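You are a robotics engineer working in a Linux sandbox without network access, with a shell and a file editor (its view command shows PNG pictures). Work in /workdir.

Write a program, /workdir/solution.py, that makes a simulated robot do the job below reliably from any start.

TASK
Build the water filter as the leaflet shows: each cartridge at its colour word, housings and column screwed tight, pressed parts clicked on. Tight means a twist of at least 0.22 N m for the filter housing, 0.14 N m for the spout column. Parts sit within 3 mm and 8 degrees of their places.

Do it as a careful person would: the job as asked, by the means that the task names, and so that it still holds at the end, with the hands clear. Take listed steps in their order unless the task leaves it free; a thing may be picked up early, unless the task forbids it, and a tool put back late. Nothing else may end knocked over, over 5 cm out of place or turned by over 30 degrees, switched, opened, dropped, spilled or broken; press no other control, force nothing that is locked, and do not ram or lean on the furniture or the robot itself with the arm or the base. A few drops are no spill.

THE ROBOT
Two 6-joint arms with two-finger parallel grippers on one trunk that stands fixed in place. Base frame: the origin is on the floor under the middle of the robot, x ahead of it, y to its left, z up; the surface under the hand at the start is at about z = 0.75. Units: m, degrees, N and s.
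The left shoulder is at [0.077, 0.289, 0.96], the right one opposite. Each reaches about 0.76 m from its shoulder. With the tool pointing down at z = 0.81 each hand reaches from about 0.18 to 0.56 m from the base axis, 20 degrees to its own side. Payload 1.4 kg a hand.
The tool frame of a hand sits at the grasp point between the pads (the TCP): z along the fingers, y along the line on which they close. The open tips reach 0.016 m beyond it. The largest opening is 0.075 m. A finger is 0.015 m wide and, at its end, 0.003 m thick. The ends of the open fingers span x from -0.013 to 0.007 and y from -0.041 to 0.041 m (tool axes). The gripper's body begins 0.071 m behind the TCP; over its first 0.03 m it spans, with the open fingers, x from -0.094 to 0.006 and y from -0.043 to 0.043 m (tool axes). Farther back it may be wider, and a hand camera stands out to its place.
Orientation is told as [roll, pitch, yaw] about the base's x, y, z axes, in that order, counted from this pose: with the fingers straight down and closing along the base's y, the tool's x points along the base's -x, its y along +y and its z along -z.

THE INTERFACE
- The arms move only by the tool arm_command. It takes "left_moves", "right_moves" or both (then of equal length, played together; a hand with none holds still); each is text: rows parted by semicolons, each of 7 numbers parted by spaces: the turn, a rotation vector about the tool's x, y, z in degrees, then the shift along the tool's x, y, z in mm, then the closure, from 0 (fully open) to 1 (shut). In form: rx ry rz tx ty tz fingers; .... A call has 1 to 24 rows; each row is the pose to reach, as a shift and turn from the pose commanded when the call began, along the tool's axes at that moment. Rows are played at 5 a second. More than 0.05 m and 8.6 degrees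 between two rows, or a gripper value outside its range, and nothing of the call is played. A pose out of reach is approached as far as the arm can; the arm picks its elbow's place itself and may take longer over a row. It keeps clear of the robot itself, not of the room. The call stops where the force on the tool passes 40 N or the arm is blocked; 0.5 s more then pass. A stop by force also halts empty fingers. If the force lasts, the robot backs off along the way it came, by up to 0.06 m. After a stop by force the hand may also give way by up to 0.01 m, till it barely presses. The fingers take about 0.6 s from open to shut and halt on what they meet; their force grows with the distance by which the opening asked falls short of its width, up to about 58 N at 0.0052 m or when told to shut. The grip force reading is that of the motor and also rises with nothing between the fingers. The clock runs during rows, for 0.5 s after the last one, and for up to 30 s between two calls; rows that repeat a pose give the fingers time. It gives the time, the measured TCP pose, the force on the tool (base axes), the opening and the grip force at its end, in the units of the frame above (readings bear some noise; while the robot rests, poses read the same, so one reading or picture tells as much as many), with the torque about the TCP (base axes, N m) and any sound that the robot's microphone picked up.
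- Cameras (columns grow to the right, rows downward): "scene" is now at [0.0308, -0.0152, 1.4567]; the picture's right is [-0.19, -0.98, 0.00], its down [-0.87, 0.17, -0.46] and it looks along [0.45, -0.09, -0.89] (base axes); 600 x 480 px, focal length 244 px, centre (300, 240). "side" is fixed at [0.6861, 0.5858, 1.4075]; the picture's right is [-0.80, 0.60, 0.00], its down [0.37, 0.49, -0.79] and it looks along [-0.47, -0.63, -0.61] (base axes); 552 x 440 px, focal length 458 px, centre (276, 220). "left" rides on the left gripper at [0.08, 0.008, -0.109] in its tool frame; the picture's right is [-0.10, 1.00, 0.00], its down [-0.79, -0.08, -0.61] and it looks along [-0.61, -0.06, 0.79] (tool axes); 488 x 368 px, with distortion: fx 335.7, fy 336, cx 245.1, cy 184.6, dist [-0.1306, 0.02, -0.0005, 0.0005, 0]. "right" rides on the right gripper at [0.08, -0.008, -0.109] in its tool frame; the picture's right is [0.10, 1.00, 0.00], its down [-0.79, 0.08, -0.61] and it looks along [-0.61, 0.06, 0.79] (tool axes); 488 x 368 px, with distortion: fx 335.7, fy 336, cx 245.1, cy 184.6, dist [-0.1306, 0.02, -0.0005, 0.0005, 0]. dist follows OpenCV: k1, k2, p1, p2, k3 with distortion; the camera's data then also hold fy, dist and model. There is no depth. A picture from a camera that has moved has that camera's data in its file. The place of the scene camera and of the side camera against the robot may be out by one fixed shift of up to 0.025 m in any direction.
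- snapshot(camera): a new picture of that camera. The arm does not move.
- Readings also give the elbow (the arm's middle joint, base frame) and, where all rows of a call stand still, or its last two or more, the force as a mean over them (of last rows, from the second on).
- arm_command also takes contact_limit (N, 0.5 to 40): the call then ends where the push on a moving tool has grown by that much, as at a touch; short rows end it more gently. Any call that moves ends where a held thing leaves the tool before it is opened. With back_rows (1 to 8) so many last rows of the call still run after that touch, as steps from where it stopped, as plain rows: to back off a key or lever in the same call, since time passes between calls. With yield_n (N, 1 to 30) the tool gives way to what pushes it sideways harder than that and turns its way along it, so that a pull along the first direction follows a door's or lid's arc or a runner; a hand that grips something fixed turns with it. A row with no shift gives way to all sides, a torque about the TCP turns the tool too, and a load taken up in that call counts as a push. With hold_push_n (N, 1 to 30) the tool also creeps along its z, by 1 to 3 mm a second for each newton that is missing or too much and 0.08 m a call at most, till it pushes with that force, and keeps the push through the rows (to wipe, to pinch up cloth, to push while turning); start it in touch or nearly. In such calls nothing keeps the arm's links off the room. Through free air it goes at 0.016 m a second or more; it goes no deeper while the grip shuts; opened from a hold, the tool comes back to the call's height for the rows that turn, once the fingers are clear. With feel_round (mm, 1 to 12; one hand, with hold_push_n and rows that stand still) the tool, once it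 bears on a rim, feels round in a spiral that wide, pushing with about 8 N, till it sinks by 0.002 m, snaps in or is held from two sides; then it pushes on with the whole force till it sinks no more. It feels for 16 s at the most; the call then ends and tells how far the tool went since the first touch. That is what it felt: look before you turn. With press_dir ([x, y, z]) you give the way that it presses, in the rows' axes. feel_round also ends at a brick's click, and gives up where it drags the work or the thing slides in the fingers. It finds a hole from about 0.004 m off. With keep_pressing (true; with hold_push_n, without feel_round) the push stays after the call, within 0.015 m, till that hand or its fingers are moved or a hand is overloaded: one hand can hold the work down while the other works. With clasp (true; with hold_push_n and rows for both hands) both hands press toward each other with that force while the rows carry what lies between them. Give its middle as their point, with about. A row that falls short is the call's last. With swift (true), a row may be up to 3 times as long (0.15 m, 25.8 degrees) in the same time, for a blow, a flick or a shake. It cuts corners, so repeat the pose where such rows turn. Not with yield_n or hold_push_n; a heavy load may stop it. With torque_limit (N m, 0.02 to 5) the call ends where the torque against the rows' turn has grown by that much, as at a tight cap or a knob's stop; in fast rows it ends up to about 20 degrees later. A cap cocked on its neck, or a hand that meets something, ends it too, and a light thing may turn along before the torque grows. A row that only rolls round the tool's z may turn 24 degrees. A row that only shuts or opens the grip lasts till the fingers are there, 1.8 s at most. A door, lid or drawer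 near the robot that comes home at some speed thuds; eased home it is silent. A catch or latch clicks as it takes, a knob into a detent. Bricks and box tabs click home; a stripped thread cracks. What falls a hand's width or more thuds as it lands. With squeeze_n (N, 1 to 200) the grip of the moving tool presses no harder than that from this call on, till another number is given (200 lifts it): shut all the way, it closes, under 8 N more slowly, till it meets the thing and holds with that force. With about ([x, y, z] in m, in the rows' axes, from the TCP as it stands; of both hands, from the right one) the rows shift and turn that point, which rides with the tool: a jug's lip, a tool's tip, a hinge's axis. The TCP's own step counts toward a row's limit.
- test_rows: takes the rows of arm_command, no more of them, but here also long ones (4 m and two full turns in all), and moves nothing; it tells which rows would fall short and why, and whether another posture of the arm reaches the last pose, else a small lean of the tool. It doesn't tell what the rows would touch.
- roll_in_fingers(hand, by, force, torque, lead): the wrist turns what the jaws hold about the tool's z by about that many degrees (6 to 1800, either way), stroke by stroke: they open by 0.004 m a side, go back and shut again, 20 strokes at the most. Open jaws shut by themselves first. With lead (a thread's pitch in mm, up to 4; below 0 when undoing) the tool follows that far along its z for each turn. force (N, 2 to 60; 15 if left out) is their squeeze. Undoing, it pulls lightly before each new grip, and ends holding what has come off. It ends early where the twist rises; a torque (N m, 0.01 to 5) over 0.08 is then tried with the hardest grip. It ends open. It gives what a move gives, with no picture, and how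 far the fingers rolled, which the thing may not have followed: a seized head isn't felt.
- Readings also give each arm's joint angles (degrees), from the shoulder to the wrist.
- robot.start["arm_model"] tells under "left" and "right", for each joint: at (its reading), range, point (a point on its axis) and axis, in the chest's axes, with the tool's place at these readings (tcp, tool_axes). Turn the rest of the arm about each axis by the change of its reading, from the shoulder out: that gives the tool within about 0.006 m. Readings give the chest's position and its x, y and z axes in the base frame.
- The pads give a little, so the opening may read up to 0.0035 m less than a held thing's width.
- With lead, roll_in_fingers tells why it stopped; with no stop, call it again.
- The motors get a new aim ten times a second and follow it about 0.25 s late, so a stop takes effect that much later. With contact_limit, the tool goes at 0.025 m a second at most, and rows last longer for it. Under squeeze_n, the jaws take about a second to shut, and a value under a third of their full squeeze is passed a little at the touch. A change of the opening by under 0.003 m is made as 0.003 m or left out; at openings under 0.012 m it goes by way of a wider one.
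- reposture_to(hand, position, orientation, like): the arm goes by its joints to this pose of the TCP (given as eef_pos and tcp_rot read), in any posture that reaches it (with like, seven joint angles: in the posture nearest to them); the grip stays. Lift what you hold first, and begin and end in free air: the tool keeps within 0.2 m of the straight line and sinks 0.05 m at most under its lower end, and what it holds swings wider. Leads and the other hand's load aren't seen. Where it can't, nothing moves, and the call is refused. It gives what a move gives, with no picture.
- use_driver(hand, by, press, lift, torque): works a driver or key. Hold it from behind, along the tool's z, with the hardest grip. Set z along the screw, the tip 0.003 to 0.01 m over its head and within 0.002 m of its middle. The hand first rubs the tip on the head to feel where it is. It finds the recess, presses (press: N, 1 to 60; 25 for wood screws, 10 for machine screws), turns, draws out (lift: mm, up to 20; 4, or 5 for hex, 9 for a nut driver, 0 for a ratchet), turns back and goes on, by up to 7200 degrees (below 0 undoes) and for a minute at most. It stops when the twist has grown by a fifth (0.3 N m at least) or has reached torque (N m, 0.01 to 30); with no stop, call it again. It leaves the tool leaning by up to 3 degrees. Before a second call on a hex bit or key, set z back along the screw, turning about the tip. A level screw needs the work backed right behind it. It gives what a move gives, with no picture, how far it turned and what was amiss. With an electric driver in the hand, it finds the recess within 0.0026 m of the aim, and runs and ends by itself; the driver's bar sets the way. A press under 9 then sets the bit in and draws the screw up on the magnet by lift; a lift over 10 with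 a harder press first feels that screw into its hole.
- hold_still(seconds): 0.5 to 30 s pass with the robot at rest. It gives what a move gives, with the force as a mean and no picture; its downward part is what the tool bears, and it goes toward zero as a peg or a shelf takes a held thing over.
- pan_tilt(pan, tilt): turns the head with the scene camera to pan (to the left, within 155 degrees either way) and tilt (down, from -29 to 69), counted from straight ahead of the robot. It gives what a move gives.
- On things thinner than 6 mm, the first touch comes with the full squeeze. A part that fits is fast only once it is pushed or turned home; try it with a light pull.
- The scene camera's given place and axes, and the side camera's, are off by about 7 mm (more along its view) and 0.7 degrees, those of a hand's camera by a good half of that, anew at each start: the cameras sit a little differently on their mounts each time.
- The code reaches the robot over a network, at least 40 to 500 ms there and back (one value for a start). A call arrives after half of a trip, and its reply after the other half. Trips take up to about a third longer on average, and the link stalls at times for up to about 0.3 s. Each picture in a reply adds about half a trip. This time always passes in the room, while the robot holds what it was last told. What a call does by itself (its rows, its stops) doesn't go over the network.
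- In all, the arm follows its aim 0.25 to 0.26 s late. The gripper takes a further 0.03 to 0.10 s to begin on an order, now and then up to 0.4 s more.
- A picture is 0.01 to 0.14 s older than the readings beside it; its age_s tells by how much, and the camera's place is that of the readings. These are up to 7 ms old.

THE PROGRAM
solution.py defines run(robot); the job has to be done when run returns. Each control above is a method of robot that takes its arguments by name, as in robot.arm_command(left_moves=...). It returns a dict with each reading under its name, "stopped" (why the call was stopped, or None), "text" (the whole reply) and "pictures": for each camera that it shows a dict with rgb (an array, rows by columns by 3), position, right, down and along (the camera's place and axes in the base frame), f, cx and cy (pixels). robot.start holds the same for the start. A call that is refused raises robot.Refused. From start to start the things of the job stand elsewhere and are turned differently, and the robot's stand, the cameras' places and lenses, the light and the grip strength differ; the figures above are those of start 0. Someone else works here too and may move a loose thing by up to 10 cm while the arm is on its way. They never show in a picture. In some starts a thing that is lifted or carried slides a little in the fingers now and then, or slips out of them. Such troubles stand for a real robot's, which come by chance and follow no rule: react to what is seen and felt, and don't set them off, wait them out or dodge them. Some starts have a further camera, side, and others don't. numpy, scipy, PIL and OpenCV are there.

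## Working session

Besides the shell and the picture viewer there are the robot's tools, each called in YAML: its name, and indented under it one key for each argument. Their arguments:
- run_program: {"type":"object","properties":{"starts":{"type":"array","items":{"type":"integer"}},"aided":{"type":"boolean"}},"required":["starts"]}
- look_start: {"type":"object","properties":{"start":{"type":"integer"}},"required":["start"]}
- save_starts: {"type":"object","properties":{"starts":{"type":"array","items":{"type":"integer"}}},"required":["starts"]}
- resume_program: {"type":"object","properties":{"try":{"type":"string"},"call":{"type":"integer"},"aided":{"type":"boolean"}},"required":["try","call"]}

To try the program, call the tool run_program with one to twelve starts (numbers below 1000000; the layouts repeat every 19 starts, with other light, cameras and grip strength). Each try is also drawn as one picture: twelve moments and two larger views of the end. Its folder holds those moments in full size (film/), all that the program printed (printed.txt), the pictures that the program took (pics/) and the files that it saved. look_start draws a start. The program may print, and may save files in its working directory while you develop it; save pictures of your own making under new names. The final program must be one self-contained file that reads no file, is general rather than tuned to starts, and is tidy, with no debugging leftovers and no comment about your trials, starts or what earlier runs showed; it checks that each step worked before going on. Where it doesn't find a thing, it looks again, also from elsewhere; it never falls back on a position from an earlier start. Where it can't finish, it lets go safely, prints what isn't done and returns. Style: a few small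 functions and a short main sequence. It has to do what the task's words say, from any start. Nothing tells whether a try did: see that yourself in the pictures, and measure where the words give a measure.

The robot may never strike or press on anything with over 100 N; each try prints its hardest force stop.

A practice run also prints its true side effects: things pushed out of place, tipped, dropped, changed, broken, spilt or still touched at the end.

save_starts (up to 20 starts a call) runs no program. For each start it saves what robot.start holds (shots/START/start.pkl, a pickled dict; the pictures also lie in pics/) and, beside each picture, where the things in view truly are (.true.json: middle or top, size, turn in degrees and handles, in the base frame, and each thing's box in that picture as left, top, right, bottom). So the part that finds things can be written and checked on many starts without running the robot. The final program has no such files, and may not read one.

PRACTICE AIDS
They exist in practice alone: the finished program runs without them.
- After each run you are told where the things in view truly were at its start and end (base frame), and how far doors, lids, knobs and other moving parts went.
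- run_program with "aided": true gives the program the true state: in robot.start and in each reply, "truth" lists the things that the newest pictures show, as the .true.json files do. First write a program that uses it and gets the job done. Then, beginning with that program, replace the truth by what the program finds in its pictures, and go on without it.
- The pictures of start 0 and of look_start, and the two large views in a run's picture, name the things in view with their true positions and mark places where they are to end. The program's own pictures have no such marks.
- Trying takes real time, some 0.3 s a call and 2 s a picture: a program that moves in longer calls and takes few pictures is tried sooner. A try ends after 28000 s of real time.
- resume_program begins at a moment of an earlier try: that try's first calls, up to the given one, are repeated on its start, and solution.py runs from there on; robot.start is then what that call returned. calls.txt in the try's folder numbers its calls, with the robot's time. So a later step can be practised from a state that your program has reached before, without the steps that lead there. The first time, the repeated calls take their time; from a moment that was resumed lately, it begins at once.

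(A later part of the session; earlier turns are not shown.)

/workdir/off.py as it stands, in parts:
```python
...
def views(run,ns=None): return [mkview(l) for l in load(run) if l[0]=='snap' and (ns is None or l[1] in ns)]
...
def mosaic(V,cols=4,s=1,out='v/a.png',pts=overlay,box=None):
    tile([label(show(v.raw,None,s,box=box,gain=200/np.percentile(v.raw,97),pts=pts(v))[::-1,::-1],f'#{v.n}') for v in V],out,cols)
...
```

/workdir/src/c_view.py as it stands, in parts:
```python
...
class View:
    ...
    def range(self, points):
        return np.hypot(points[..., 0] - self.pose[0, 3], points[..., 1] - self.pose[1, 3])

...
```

```bash
cd /workdir && cat src/j_*.py src/k_*.py src/dev.py x1.py b.sh ed.py
```

```text
# ---------------------------------------------------------------- picking and putting

def locate(bench, hand, thing, seek=0):
    """Looks at a loose thing and notes where it is. True if it was seen."""
    old, ring = thing.pose(), thing.kind == 'seal'
    floor = TABLE + DECK if bench.on_base(old[:3, 3]) else TRAY
    thing.put(old if ring else raised(old, floor - old[2, 3]))
    doubt = spread((7, 7, 1), (5, 5, 2.5)) if ring else spread((.3, .3, 8 if thing.shape.keyed else .01), (5, 5, 1.8))
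    T, quality = bench.measure(hand.look(), thing, doubt, seek)
    thing.put(old if quality < SEEN else T if ring else flat(*T[:3, 3], heading(T)))
    return quality >= SEEN


def differ(A, B, millimetres, degrees):
    x = untwist(inv(A) @ B)
    return norm(x[3:]) > millimetres * MM or norm(x[:3]) > rad(degrees)


def holds(hand, grip):
    return -3 * MM < hand.width - grip.width < 2.2 * MM


def pick_up(bench, hand, thing, grip):
    """Grips a thing from the pose above it, and lifts it."""
    hand.go(raised(thing.pose() @ grip.frame, 10 * MM), step=15 * MM)
    hand.go(thing.pose() @ grip.frame, step=5 * MM, free=False)
    if thing.kind != 'seal' and locate(bench, hand, thing) and differ(hand.pose(), thing.pose() @ grip.frame, 3.5, 5):
        hand.go(thing.pose() @ grip.frame, step=5 * MM, free=False)
    say('   at grasp', deg(inv(thing.pose() @ grip.frame) @ hand.pose()))
    hand.jaws(0, 6 if thing.kind == 'seal' else 2, squeeze_n=thing.part.squeeze)
    say('   width %.1f of %.1f' % (hand.width*1000, grip.width*1000))
    if not holds(hand, grip):
        thing.failed.append(hand.pose())
        withdraw(hand, thing, grip)
        raise Mishap(f'the fingers missed the {thing.kind}')
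    if thing.kind not in ('seal', 'spout') and not bench.on_base(thing.pose()[:3, 3]):
        bench.vacant.append(thing.pose()[:3, 3])
    hand.load, hand.grip = thing, grip
    thing.put(thing.pose(), hand.pose)
    thing.local[1, 3] -= carry(thing.local, (0, WALL * MM * (thing.kind == 'seal'), grip.level))[1]
    hand.go(raised(hand.pose(), min(clear_of(thing, grip), 35 * MM)), step=10 * MM)


def withdraw(hand, thing, grip):
    """Eases off, opens and rises clear of the thing."""
    hand.play(hand.q)
    hand.jaws(grip.width + ROOM)
    hand.go(hand.nearest(raised(hand.pose(), clear_of(thing, grip))), step=12 * MM)


def let_go(hand, T, carrier):
    thing, hand.load = hand.load, None
    thing.put(T, carrier)
    withdraw(hand, thing, hand.grip)


def inspect(bench, hand):
    """Looks how the held thing lies in the fingers. Gives the view."""
    thing, view = hand.load, hand.look()
    lean = 1 if thing.shape.drums and thing.shape.height < 40 * MM else 4
    for degrees, millimetres, seek in (lean, 3, 0), (12, 6, 14 * MM):
        T, quality = bench.measure(view, thing, spread(degrees, millimetres, hand.grip.level), seek)
        if quality >= SEEN and holds(hand, hand.grip):
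            thing.put(T)
            hand.grip = hand.grip._replace(frame=inv(thing.local))
            return view
    raise Mishap(f'the {thing.kind} does not lie well in the fingers')


def put_down(bench, hand, T):
    """Stands the held thing at the pose T."""
    bench.move(hand, hand.holding(raised(T, 20 * MM)))
    with contextlib.suppress(Mishap):
        inspect(bench, hand)
    hand.go(hand.holding(raised(T, 10 * MM)), hand.holding(raised(T, -5 * MM)), step=4 * MM, free=False)
    say('   put down', deg(inv(T) @ hand.load.pose()))
    let_go(hand, flat(*hand.load.pose()[:2, 3], T[2, 3], heading(T)), world)


def fetch(bench, kind, seat):
    """Gets a part of this kind into a hand that can take it to the seat, if need be by way of a spot between."""
    for _ in range(10):
        things = bench.loose(kind)
        target = seat_site(bench, things[0], seat)
        thing = min(things, key=lambda thing: min(plan(bench, grips(kind), Site(bench, thing, thing.pose()), target).cost, 20)
                    + 30 * apart(thing.pose(), target.T))
        total, (_, hand, grip, poses), direct = plan_transfer(bench, thing, target)
        if total == np.inf:
            bench.lose(thing)
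            raise Mishap(f'no hand can get at the {kind}')
        say('  plan', kind, (thing.pose()[:3,3]*1000).round(), '%.1f'%total, hand.side, 'direct' if direct else 'RELAY', about(poses[0] @ grip.frame), about(poses[1] @ grip.frame), 'level %d'%round(grip.level*1000))
        thing.put(poses[0])
        hand.opening = min(grip.width + ROOM, OPEN)
        bench.move(hand, raised(poses[0] @ grip.frame, clear_of(thing, grip)))
        if not locate(bench, hand, thing, 14 * MM):
            say('  NOT THERE')
            bench.lose(thing)
        elif not differ(poses[0], thing.pose(), 9, 6):
            pick_up(bench, hand, thing, grip)
            if direct:
                return hand
            put_down(bench, hand, poses[1])
    raise Mishap(f'the {kind} could not be fetched')


def recover(bench, keep):
    """After a mishap: gets the hands clear, and puts down what they still hold unless it is to be kept."""
    for hand in bench.hands:
        thing = hand.load
        if thing:
            thing.failed.append(hand.pose())
        hand.play(hand.q)
        if thing and not holds(hand, hand.grip):
            bench.lose(thing)
        if not hand.load:
            hand.jaws(max(hand.width + ROOM * (hand.opening < hand.width), hand.opening))
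        for _ in range(8):
            if clearance(hand.pose(), hand.balls(), bench.obstacles(hand)) < 5 * MM:
                hand.go(hand.nearest(raised(hand.pose(), 25 * MM)), step=12 * MM)
        if hand.load and not keep:
            plans = [Site(bench, thing, T).best(hand, hand.grip) for T in free_spots(bench, thing)]
            put_down(bench, hand, min(plans, key=lambda plan: plan[0])[1])


# ---------------------------------------------------------------- mounting

# Where to feel for a hole, in millimetres along and across the hand's heading.
SEARCH = (0, 0), (1.7, 0), (-1.7, 0), (0, 1.7), (0, -1.7), (3.4, 0), (-3.4, 0)
PRESSED = 'elbow', 'knob', 'spout'
# The thread's lead, and the twist at which tightening stops.
THREADS = {'housing': (3 * MM, .33), 'column': (2 * MM, .21)}
TURNS, FIRST_TURN = 3 * 360, 45
COLLAR = Shape([(0, 14, 23, CLEAR)])
PINCHES = [wall_grip(22.3, .5, pitch, turn + off, (off / 15) ** 2)
           for pitch in PITCHES for turn in (0, 180) for off in (0, 15, -15, 30, -30, 45, -45)]


def seat_site(bench, thing, seat):
    T = bench.rig.base() @ seat
    tops = [other.top() - T[2, 3] for other in bench.things if other is not thing and other.under(T, thing.shape)]
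    rise = max(tops + [max(thing.part.entry, 19 * (thing.kind == 'seal')) * MM]) + 12 * MM
    return Site(bench, thing, T, rise, range(4 if thing.kind in THREADS else 1))


def approach(bench, hand, seat):
    """Brings the held thing over its seat. Gives the pose that it is to have, as the camera sees it from there."""
    thing, sure = hand.load, False
    for _ in range(4):
        site = seat_site(bench, thing, seat)
        cost, T = site.best(hand, hand.grip)
        if cost == np.inf:
            break
        goal, local = hand.holding(raised(T, site.rise)), inv(bench.rig.base()) @ T
        bench.move(hand, goal)
        view = inspect(bench, hand)
        sure |= bench.see_base(view)
        T = bench.rig.base() @ local
        for support in bench.things:
            if support.mounted and support.shape.height > 50 * MM and apart(support.pose(), T) < 15 * MM:
                seen, quality = bench.measure(view, support, spread(.4, (2, 2, 1)), 6 * MM)
                if quality >= SEEN:
                    T, sure = frame(p=(seen - support.pose())[:3] @ [0, 0, support.shape.height, 1]) @ T, True
        if not sure:
            bench.find_base(hand)
            sure = True
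        elif not differ(goal, hand.holding(raised(T, site.rise)), 7, 5):
            return T
    raise Mishap(f'the {thing.kind} could not be brought to its place')


def feel_in(hand, T):
    """Gives, one after the other, poses near T over which the held thing has gone in."""
    part, axes = hand.load.part, turn(2, heading(hand.pose() @ frame(DOWN)))
    for offset in SEARCH:
        seat = frame(p=axes @ (*offset, 0) * MM) @ T
        depth, needed = {'housing': (4, -3), 'column': (7, 3.5)}.get(hand.load.kind, (8, 4.3))
        if hand.peck(raised(seat, part.entry * MM), depth * MM) > needed * MM:
            yield seat
        hand.go(hand.holding(raised(seat, (part.entry + 7) * MM)), step=5 * MM, free=False)
    raise Mishap(f'the {hand.load.kind} did not go in')


def press_on(hand, T):
    """Pushes the held thing ever harder till it clicks."""
    hand.heard = ''
    seat = next(feel_in(hand, T))
    for force in 3, 8, 13, 18, 22, 26, 30:
        if 'snap' not in hand.heard:
            hand.push(seat, force)
            say('    push', force, '%.1f'%(hand.height_over(seat)*1000), hand.heard, hand.robot.last[hand.side+'_ft_force'], hand.robot.last[hand.side+'_ft_torque'])
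    hand.push(seat, 0)
    say('    eased', deg(inv(seat) @ hand.load.pose()))
    if 'snap' not in hand.heard:
        raise Mishap(f'the {hand.load.kind} did not click')


def drop_in(hand, T):
    """Lowers the held thing into its hole."""
    seat = next(feel_in(hand, T))
    hand.go(hand.holding(seat), step=4 * MM, free=False)
    say('    lowered', deg(inv(seat) @ hand.load.pose()))
    height = hand.push(seat, 2)
    say('    pushed', deg(inv(seat) @ hand.load.pose()))
    if height > 6 * MM:
        raise Mishap(f'the {hand.load.kind} did not go down')


def swing(hand, T, G, first, last, step=7, **options):
    """Turns the tool, whose pose in the frame T is G, clockwise round T's upright from one angle to another.
    Gives the angle reached, and whether a twist stopped it."""
    angles = np.linspace(first, last, int(abs(last - first) / step) + 2)[1:]
    poses = [T @ flat(0, 0, 0, -rad(angle)) @ G for angle in angles]
    stopped = hand.follow(poses, free=last < first, swift=step > 8, **options)
    return -np.degrees(heading(inv(T) @ hand.pose() @ inv(G))), stopped


def start_thread(hand, T):
    """Turns the held thing onto its thread till a pull shows that it has caught."""
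    for seat in feel_in(hand, T):
        height = hand.push(seat, 2)
        swing(hand, raised(seat, height - 2 * MM), hand.grip.frame, 0, FIRST_TURN)
        turned = seat @ flat(0, 0, 0, -rad(FIRST_TURN))
        lift = hand.push(turned, -3) - height
        say('    thread height %.1f lift %.1f'%(height*1000, lift*1000))
        if lift < 5 * MM:
            hand.push(turned, 0)
            hand.load.turned = FIRST_TURN
            return
        swing(hand, raised(seat, height + lift), hand.grip.frame, FIRST_TURN, 0)


def screw_home(bench, thing, seat):
    """Turns a thing down its thread stroke by stroke, and tightens it slowly."""
    (lead, torque), base = THREADS[thing.kind], bench.rig.base
    hand, grip, start, span = plan_strokes(bench, thing)
    say('  strokes', hand.side, about(start @ grip.frame), span, 'level %d'%round(grip.level*1000))
    hand.opening = min(grip.width + ROOM, OPEN)
    bench.move(hand, raised(start @ grip.frame, clear_of(thing, grip)))
    view = hand.look()
    bench.see_base(view)
    axis, quality = bench.measure(view, thing, spread(.3, (1, 1, 3)))
    if quality < SEEN:
        raise Mishap(f'the {thing.kind} was not seen on its thread')
    low = flat(*axis[:2, 3], (base() @ seat)[2, 3], heading(start))
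    angle, snug = 0, False
    hand.go(raised(low, lead * max(TURNS - thing.turned, 0) / 360) @ grip.frame, step=10 * MM)
    while thing.turned < TURNS + 400:
        T = raised(low, lead * max(TURNS - thing.turned, 0) / 360)
        first = min(angle, max(span / 2 - 15, 0)) if snug else 0
        swing(hand, T, grip.frame, angle, first, 15)
        hand.jaws(0, squeeze_n=45 if snug else 20)
        if not holds(hand, grip):
            raise Mishap(f'the fingers missed the {thing.kind}')
        if snug:
            angle, stopped = swing(hand, T, grip.frame, first, min(first + 32, span), 1.5, torque_limit=torque)
        elif thing.turned + span < TURNS - 40:
            angle, stopped = swing(hand, T, grip.frame, first, span, 13)
        else:
            angle, stopped = swing(hand, T, grip.frame, first, span, torque_limit=.15)
        thing.turned += angle - first
        say('    stroke', snug, '%.0f..%.0f'%(first, angle), 'turned %.0f'%thing.turned, stopped, hand.robot.last[hand.side+'_ft_torque'], deg(inv(T) @ hand.pose() @ inv(grip.frame))[3:], hand.heard)
        if snug and stopped:
            TIGHT(hand, T, grip.frame, angle)
            withdraw(hand, thing, grip)
            return check_seated(bench, hand, thing, seat)
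        snug = stopped
        hand.opening = grip.width + ROOM
    raise Mishap(f'the {thing.kind} did not come tight')


def low_side(view, seat):
    """How surely a seal is round the collar at the seat, and the heading of its low side if it hangs askew there."""
    hanging = frame(turn(0, rad(-16.5)), (0, MM, 7.5 * MM))
    ring, eye, found = circle(UP * 2.3 * MM, WALL * MM, 0, 48)[0], carry(inv(seat), view.pose[:3, 3]), []
    for angle in None, *rad(range(0, 360, 15)):
        points = ring if angle is None else carry(flat(0, 0, 0, angle) @ hanging, ring)
        pixels, seen = view.sight(points, seat)
        seen &= COLLAR.visible(points, eye)
        found.append((sample(likeness(view, BLACK), pixels)[seen].sum() / (seen.sum() + 1), angle))
    say('    seal flat %.2f'%found[0][0], 'hang %.2f %.0f'%(max(found[1:])[0], np.degrees(max(found[1:])[1])))
    return max(found, key=lambda one: one[0])


def lay_seal(bench, hand, T, seat):
    """Drops the seal round its collar. Where it hangs on that, pinching its low side to the collar makes it fall."""
    thing = hand.load
    tips = carry(hand.holding(T), np.array([(6.5, 0, 16), (-6, 0, 16)]) * MM)[:, 2].min()
    hand.go(hand.holding(raised(T, T[2, 3] + 15 * MM - tips)), step=4 * MM)
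    say('    release', deg(inv(T) @ hand.load.pose()))
    let_go(hand, bench.rig.base() @ seat, bench.rig.base)
    for _ in range(5):
        view = hand.look()
        bench.see_base(view)
        sure, angle = low_side(view, thing.pose())
        if sure < .5:
            break
        if angle is None:
            thing.mounted = True
            return
        _, hand, grip, poses = plan(bench, PINCHES, Site(bench, thing, thing.pose() @ flat(0, 0, 0, angle), 35 * MM, keyed=True))
        hand.opening = grip.width + ROOM
        say('    pinch', hand.side, about(poses[0] @ grip.frame))
        bench.move(hand, raised(poses[0] @ grip.frame, 35 * MM))
        hand.go(poses[0] @ grip.frame, step=4 * MM, free=False)
        say('    at', deg(inv(poses[0] @ grip.frame) @ hand.pose()))
        hand.jaws(0, 6, squeeze_n=4)
        say('    width %.1f'%(hand.width*1000))
        hand.jaws(grip.width + ROOM)
        hand.go(raised(hand.pose(), 40 * MM), step=10 * MM)
    bench.lose(thing)
    raise Mishap('the seal did not lie down round its collar')


def check_seated(bench, hand, thing, seat):
    """Looks, if need be from several sides, whether a thing sits on its seat."""
    thing.put(bench.rig.base() @ seat, bench.rig.base)
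    hidden = -1 if thing.kind in ('cap', *PRESSED, *THREADS) else thing.part.entry * MM
    for T in [None, *bench.vantages(hand, thing.pose()[:3, 3] + UP * thing.shape.height / 2)][:4]:
        if T is not None:
            bench.move(hand, T)
        view = hand.look()
        bench.see_base(view)
        T, quality = bench.measure(view, thing, spread((1, 1, 5), (1, 1, 3)), hidden=hidden)
        if quality >= SEEN and not differ(T, thing.pose(), 3, 7):
            thing.mounted = True
            return
    bench.lose(thing)
    raise Mishap(f'the {thing.kind} was not seen on its seat')


def mount(bench, kind, seat):
    """Puts a part of this kind on its seat, or goes on with one that is on the way there."""
    started = [thing for thing in bench.things if thing.kind == kind and thing.carrier == bench.rig.base and not thing.mounted]
    if started and kind in THREADS:
        return screw_home(bench, started[0], seat)
    hand = next((hand for hand in bench.hands if hand.load), None) or fetch(bench, kind, seat)
    thing, T = hand.load, approach(bench, hand, seat)
    if kind == 'seal':
        return lay_seal(bench, hand, T, seat)
    if kind in THREADS:
        start_thread(hand, T)
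        let_go(hand, raised(bench.rig.base() @ seat, 3 * THREADS[kind][0]), bench.rig.base)
        return screw_home(bench, thing, seat)
    (press_on if kind in PRESSED else drop_in)(hand, T)
    let_go(hand, bench.rig.base() @ seat, bench.rig.base)
    check_seated(bench, hand, thing, seat)


# ---------------------------------------------------------------- the job

def leaflet(rig):
    """The parts and their places on the base, in the leaflet's order."""
    colours = 'white cartridge', 'black cartridge', 'orange cartridge'
    words = max(itertools.permutations(range(3)), key=lambda words: rig.words[words, range(3)].sum())
    sockets = sorted(range(3), key=lambda k: carry(rig.base(), SOCKETS[k])[1])
    return ([('seal', SOCKETS[k]) for k in sockets] + [(colours[words[k]], SOCKETS[k]) for k in sockets]
            + [(kind, SOCKETS[k]) for kind in ('cap', 'housing') for k in sockets]
            + [('strainer', INLET), ('limiter', OUTLET), ('elbow', INLET), ('column', OUTLET), ('knob', PIN), ('spout', OUTLET)])


def persist(bench, action, *arguments):
    """Does a step, and tries again after a mishap."""
    for attempt in range(6):
        try:
            if attempt:
                recover(bench, keep=attempt % 2)
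            return action(bench, *arguments)
        except Mishap as mishap:
            say('  MISHAP', mishap)
            trouble = mishap
    raise Unfinished(trouble)


def run(robot):
    bench, steps = Bench(robot), None
    try:
        persist(bench, Bench.take_stock)
        steps = leaflet(bench.rig)
        while steps:
            kind, place = steps[0]
            mark(bench, steps)
            persist(bench, mount, kind, flat(*place + UP * PARTS[kind].seat * MM, -np.pi / 2))
            steps.pop(0)
    except (Unfinished, robot.Refused) as trouble:
        print(f'Stopped: {trouble}. Not mounted:', ', '.join(kind for kind, _ in steps) if steps else 'all parts')
        with contextlib.suppress(Mishap):
            recover(bench, keep=False)
    for hand in bench.hands:
        with contextlib.suppress(Mishap):
            hand.go(*bench.route(hand, hand.parking))


import pickle,time,traceback
np.set_printoptions(precision=1,suppress=True,linewidth=200)
LOG=[];_out=open('dev.txt','w');TIGHT=lambda *a:None;ONLY=None;STOP=None;BLOB=None;SPY=[]
def say(*a): print(*a,file=_out,flush=True)
def deg(T): x=untwist(T);return np.r_[np.degrees(x[:3]),x[3:]*1000].round(1)
def about(T):
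    yaw=np.arctan2(T[1,1],T[0,1])-np.pi/2;z=turn(2,-yaw)@T[:3,2]
    return 'p%d y%d'%(round(np.degrees(np.arctan2(z[0],-z[2]))),round((np.degrees(yaw)+180)%360-180))
def extra(r):
    return {k:str(v)[:90] for k,v in r.items() if not(k.startswith(('left_','right_','chest','head','stopped')) or k in('text','time_s','truth','pictures') or 'allow a turn' in k or 'so far' in k)}
class Spy:
    def __init__(s,robot): s.r=robot;s.start=robot.start;s.Refused=robot.Refused;s.n=0;s.last=robot.start;s.truth=robot.start.get('truth',[]);SPY.append(s)
    def __getattr__(s,name):
        def call(**k):
            s.n+=1;r=getattr(s.r,name)(**k);s.truth=r.get('truth',s.truth)
            if name=='snapshot': s.pic=r['pictures'][k['camera']]
            else:
                s.last=r;o={a:b for a,b in k.items() if not a.endswith('_moves')}
                LOG.append(('call',s.n,name,k,{a:b for a,b in r.items() if a not in('pictures','truth','text')}))
                if (r.get('stopped') and 'torque grew' not in r['stopped']) or extra(r): say('   #%d %.0fs'%(s.n,r['time_s']),o or '',(r.get('stopped') or '')[:90],extra(r) or '')
            return r
        return call
_look=Hand.look
def look(h):
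    v=_look(h);v.n=h.robot.n;v.rec=dict(pic=h.robot.pic,q=h.q.copy(),mount=h.mount,x=h.rig.x.copy(),P=h.rig.P.copy(),width=h.width,truth=h.robot.truth,fits=[],things=[(t.kind,t.pose(),t.mounted) for t in BENCH[0].things])
    LOG.append(('snap',h.robot.n,h.side,v.rec));return v
Hand.look=look
def fitted(view,thing,T,quality,seen):
    view.rec['fits'].append((thing.kind,thing.pose(),T,quality,view.pose.copy()))
    say('    #%d fit'%view.n,thing.kind[:9],'held' if view.hand.load is thing else '','q %.2f seen %.2f'%(quality,seen),deg(inv(thing.pose())@T)[:3],((T-thing.pose())[:3,3]*1000).round(1),'z %.1f'%(T[2,3]*1000))
BENCH=[];_init=Bench.__init__
def init(b,robot): _init(b,robot);BENCH.append(b)
Bench.__init__=init
HK=('asked','way','read','q','opening','trusted','aligned','aim','mount','width')
def mark(b,steps):
    n=SPY[0].n;car=lambda t:'base' if t.carrier==b.rig.base else 'world'
    th=lambda L:[(t.kind,car(t),t.local,t.mounted) for t in L]
    LOG.append(('mark',n,dict(x=b.rig.x.copy(),P=b.rig.P.copy(),words=b.rig.words.copy(),hands=[{k:copy.deepcopy(getattr(h,k)) for k in HK} for h in b.hands],things=th(b.things),vacant=list(b.vacant),left=len(steps))))
    say('MARK',n,'t=%.0f'%SPY[0].last['time_s'],'step',19-len(steps) if not ONLY else 0,steps[0][0],'cpu %.0f'%time.process_time())
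    if STOP and 19-len(steps)>=STOP: raise Unfinished('dev stop')
def restore(b,d):
    b.rig.x,b.rig.P,b.rig.words=d['x'].copy(),d['P'].copy(),d['words'];b.vacant=list(d['vacant']);b.things=[]
    for h,s in zip(b.hands,d['hands']): vars(h).update(s)
    for kind,car,local,mounted in d['things']:
        t=Thing(kind,local);t.carrier=b.rig.base if car=='base' else world;t.mounted=mounted;b.things.append(t)
_run=run
def run(robot):
    global leaflet
    spy=Spy(robot)
    if BLOB:
        spy.n,d,start=pickle.loads(zlib.decompress(base64.b85decode(BLOB)));spy.start=spy.last=start;_leaflet=leaflet
        Bench.take_stock=lambda b:restore(b,d);leaflet=lambda rig:_leaflet(rig)[-d['left']:]
    elif ONLY:
        _leaflet=leaflet;leaflet=lambda rig:[_leaflet(rig)[k-1] for k in ONLY]
    if not BLOB: LOG.append(('start',{k:v for k,v in robot.start.items() if k.startswith(('left_','right_','time'))}|{'pictures':{s:{k:v for k,v in robot.start['pictures'][s].items() if k!='rgb'} for s in('left','right')}}))
    try: _run(spy)
    except Exception: say(traceback.format_exc());print('EXC')
    say('END',spy.n,'t=%.0f'%spy.last['time_s'],'cpu %.0f'%time.process_time())
    if BLOB: LOG.append(('start',start))
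    pickle.dump(LOG,open('log.pkl','wb'))
ONLY=[1,10,16,17,18]
def TIGHT(hand,T,G,angle):
    for more in (0,1,2,3,4,6,8):
        a,_=swing(hand,T,G,angle+more-.1,angle+more,rest=3);r=hand.robot.last
        say('      static',more,'%.1f'%(a-angle),r[hand.side+'_ft_torque'],r[hand.side+'_ft_force'],hand.heard)
#!/bin/bash
cd /workdir; cat src/[a-z]_*.py src/dev.py "$@" > solution.py; python3 -m py_compile solution.py
def sub(p,*pairs):
    import glob
    p=glob.glob('/workdir/src/'+p+'*.py')[0];s=open(p).read()
    for old,new in zip(pairs[::2],pairs[1::2]):
        assert s.count(old)==1,(p,old,s.count(old));s=s.replace(old,new)
    open(p,'w').write(s)
```

```bash
cd /workdir; ls runs | tail -30; cat off.py calls.py
```

```text
005_start4
006_start4
007_start4
008_start4
009_start4
010_start4
011_start4
012_start4
013_start4
014_start4
015_start11
016_start4
017_start4
018_start4
019_start1
019_start13
019_start16
019_start5
020_start19
020_start20
020_start26
020_start30
020_start33
020_start36
021_start4
022_start4
023_start38
023_start42
023_start45
023_start47
import glob,pickle,time,sys,os,json
for f in sorted(glob.glob('/workdir/src/[a-z]_*.py')): exec(compile(open(f).read(),f,'exec'))
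exec(open('/workdir/src/dev.py').read().replace("open('dev.txt','w')","sys.stdout"))
from vis import show,tile
np.set_printoptions(precision=2,suppress=True,linewidth=200)
class H_: load=None
def rundir(run): return sorted(glob.glob(f'/workdir/runs/{run}*'))[-1] if not os.path.isdir(f'/workdir/runs/{run}') else f'/workdir/runs/{run}'
def load(run): return pickle.load(open(rundir(run)+'/log.pkl','rb'))
def mkview(l,x=None):
    d=l[3];rig=Rig();rig.x=(d.get('x2',d['x']) if x is None else x).copy();rig.P=d['P'].copy();h=H_();h.side=l[2];h.q=d['q'];h.mount=d['mount'];h.width=d['width']
    v=View(d['pic'],rig.camera(h));v.rig=rig;v.hand=h;v.tool=rig.tool(h.side,h.q);v.raw=d['pic']['rgb'];v.truth=d['truth'];v.n=l[1];v.side=l[2];v.fits=d.get('fits',[]);v.things=d.get('things',[]);v.rec={'fits':[]}
    v.gripper=v.project(gripper_pieces(h.width),v.tool);v.mask();v.q=h.q;v.tag=d.get('tag')
    return v
def views(run,ns=None): return [mkview(l) for l in load(run) if l[0]=='snap' and (ns is None or l[1] in ns)]
def benchof(v):
    b=Bench.__new__(Bench);b.rig=v.rig;b.things=[];b.vacant=[];b.phantoms=[]
    for k,T,m in v.things: t=Thing(k,T);t.mounted=m;b.things.append(t)
    return b
def label(im,t):
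    im=np.ascontiguousarray(im);cv2.putText(im,str(t),(4,18),0,.6,(255,255,0),2);return im
def overlay(v):
    out=[]
    for kind,T0,T,q,pose in v.fits:
        p=v.pose;v.pose=pose;out.append((v.project(PARTS[kind].shape.outline(carry(inv(T),pose[:3,3]))[0],T),(255,0,255) if q>.2 else (255,255,0)));v.pose=p
    return out
def mosaic(V,cols=4,s=1,out='v/a.png',pts=overlay,box=None):
    tile([label(show(v.raw,None,s,box=box,gain=200/np.percentile(v.raw,97),pts=pts(v))[::-1,::-1],f'#{v.n}') for v in V],out,cols)
if __name__=='__main__':
    ns=set()
    for a in sys.argv[2].split(','): a=a.split('-');ns|=set(range(int(a[0]),int(a[-1])+1))
    V=views(sys.argv[1],ns);mosaic(V,int(sys.argv[3]) if len(sys.argv)>3 else min(4,len(V)),float(sys.argv[4]) if len(sys.argv)>4 else 1);print([v.n for v in V])
import pickle,sys
L=pickle.load(open(f'/workdir/runs/{sys.argv[1]}/log.pkl','rb'));want=set()
for a in sys.argv[2:]:
    a=a.split('-');want|=set(range(int(a[0]),int(a[-1])+1))
for l in L:
    if l[0]=='call' and l[1] in want:
        k,r=l[3],l[4];side='left' if 'left_moves' in k or k.get('hand')=='left' else 'right';rows=k.get(side+'_moves','').split(';')
        print(l[1],r['time_s'],side[0],len(rows),' '.join('%.1f'%float(x) for x in rows[-1].split()),{a:b for a,b in k.items() if 'moves' not in a and a!='press_dir'} or '',r[side+'_eef_pos'],r[side+'_tcp_rot'],r[side+'_ft_force'],r[side+'_width'],r[side+'_gripper_force'],(r['stopped'] or '')[:60])
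```

```bash
cd /workdir && sed -n '/MARK/,$p' runs/023_start42/dev.txt | head -70 | cut -c1-170
```

```text
MARK 80 t=162 step 0 seal cpu 41
  plan seal [ 510. -245.  759.] 0.0 right direct p20 y7 p20 y23 level -1
    #83 fit seal  q 0.72 seen 0.94 [-0.4 -0.4  0.1] [-3.3  1.4  2.7] z 761.4
   at grasp [ 0.2  0.1  0.1  0.6 -0.6  0.1]
   width 5.1 of 4.3
    #89 fit seal held q 0.74 seen 0.75 [ 3.3 -2.8 -0.1] [-1.5  0.8 -0.5] z 815.7
    base True [ 0.1 -0.  -0.3]
    release [ 0.3 -0.4 -0.   0.3 -0.2 22.8]
    base True [-0.   0.2  0.3]
    seal flat 0.17 hang 0.59 90
    pinch right p10 y90
    at [-0.   0.1 -0.   0.2  0.3 -1.4]
    width 8.4
    base True [-0.1  0.5  0.7]
    seal flat 0.49 hang 0.90 180
    pinch right p20 y0
    at [-0.2 -0.  -0.2  0.6  0.3 -0.5]
    width 9.7
    base True [ 0.1 -0.   0.1]
    seal flat 0.81 hang 0.95 180
    pinch right p20 y0
    at [-0.   0.2 -0.1  0.9  0.3 -0.6]
    width 10.0
    base True [ 0.  -0.2 -0.1]
    seal flat 0.80 hang 0.95 180
    pinch right p20 y0
    at [ 0.  -0.1 -0.1  1.2 -0.2 -1.5]
    width 8.9
    base True [-0.  -0.  -0.3]
    seal flat 0.74 hang 0.95 180
    pinch right p20 y0
    at [ 0.3  0.2 -0.1  1.4  0.1 -1.3]
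    width 8.1
  MISHAP the seal did not lie down round its collar
  MISSING seal 0.08 [ 517.8 -287.1  758.7]
  plan seal [ 510. -334.  759.] 0.0 right direct p20 y-4 p20 y23 level -1
    #140 fit seal  q 0.11 seen 0.56 [-2.9 -5.3  0.1] [-9.6 -2.9  0.1] z 758.8
  NOT THERE
  found seal 0.52 [ 515. -378.  759.] 0
  found seal 0.30 [ 512. -288.  759.] 0
  plan seal [ 512. -288.  759.] 0.0 right direct p20 y2 p20 y23 level -1
    #153 fit seal  q 0.24 seen 0.99 [-10.3  -4.   -0.4] [ 7.  -0.4 -0.1] z 758.6
  plan seal [ 519. -288.  759.] 0.0 right direct p24 y1 p20 y23 level -1
    #155 fit seal  q 0.23 seen 0.58 [14.1 -2.3 -0.2] [-11.5 -12.4   0.3] z 758.9
  plan seal [ 508. -301.  759.] 0.2 right direct p17 y16 p20 y23 level -1
    #157 fit seal  q 0.06 seen 0.71 [ 1.4  2.  -0. ] [ -6.4 -11.2  -1.5] z 757.3
  NOT THERE
  found seal 0.40 [ 497. -323.  759.] 0
  plan seal [ 497. -323.  759.] 0.2 right direct p10 y-3 p10 y23 level -1
    #170 fit seal  q 0.56 seen 0.58 [ 3.7 -7.4  0.2] [4.2 5.  1.7] z 760.4
  plan seal [ 501. -318.  760.] 0.2 right direct p17 y-2 p10 y23 level -1
    #172 fit seal  q 0.42 seen 0.46 [-0.5  6.5 -0.2] [3.3 0.7 2. ] z 762.4
  plan seal [ 505. -318.  762.] 0.0 right direct p21 y-2 p20 y23 level -1
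    #174 fit seal  q 0.40 seen 0.43 [ 6.7 -8.  -0.7] [-4.   1.9  0.5] z 762.9
  plan seal [ 501. -316.  763.] 0.2 right direct p16 y-17 p10 y23 level -1
    #176 fit seal  q 0.40 seen 0.61 [-1.9  6.5  0.4] [-1.1 -2.8  1.4] z 764.3
  plan seal [ 499. -319.  764.] 0.1 right direct p20 y-17 p20 y23 level -1
    #178 fit seal  q 0.26 seen 0.42 [14.5  3.8  0.3] [ -2.6 -11.4  -0.4] z 763.9
  plan seal [ 497. -330.  764.] 0.2 right direct p17 y-19 p20 y23 level -1
    #180 fit seal  q 0.49 seen 0.67 [-5.7 -6.2 -0. ] [-0.8 10.6  2.1] z 766.1
  MISHAP the seal could not be fetched
  plan seal [ 496. -319.  766.] 0.3 right direct p12 y-17 p10 y23 level -1
    #186 fit seal  q 0.74 seen 0.65 [-7.9 -1.3  0.2] [-4.1  3.   3.8] z 769.8
  plan seal [ 492. -316.  770.] 0.2 right direct p13 y-17 p10 y23 level -1
    #188 fit seal  q 0.54 seen 0.56 [ 2.4  0.4 -0.2] [-1.4  0.   2. ] z 771.8
   at grasp [ 0.2 -0.   0.1 -0.2 -0.7 -0.4]
   width 4.3 of 4.3
    #194 fit seal held q 0.69 seen 0.76 [-1.4  0.5 -0.2] [-0.9  0.7  0.2] z 812.1
    base True [ 0.1 -0.  -0.9]
    release [-0.2 -0.1  0.2 -0.1 -2.1 19.5]
```

```bash
cd /workdir && python3 - <<'E'
from off import *
V=views('023_start42',set(range(80,135))|set(range(140,190)))
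print([v.n for v in V])
A=[v for v in V if v.n<125][:8]
mosaic(A,4,.95,'v/a.png')
B=[v for v in V if v.n in (140,153,155,157,170,172,174,176,178,180,186,188)]
mosaic(B,4,.95,'v/b.png')
for v in B[:1]+B[-1:]:
    print(v.n,[(t['name'],np.round(np.array(t.get('middle',t.get('top')))*1000)) for t in v.truth if 'seal' in t['name'] or 'ring' in t['name']])
E
```

```text
[80, 83, 89, 94, 100, 106, 112, 118, 129, 131, 133, 140, 142, 144, 146, 148, 151, 153, 155, 157, 159, 161, 163, 165, 168, 170, 172, 174, 176, 178, 180, 186, 188]Traceback (most recent call last):
  File "<stdin>", line 9, in <module>
TypeError: unsupported operand type(s) for *: 'NoneType' and 'int'
```

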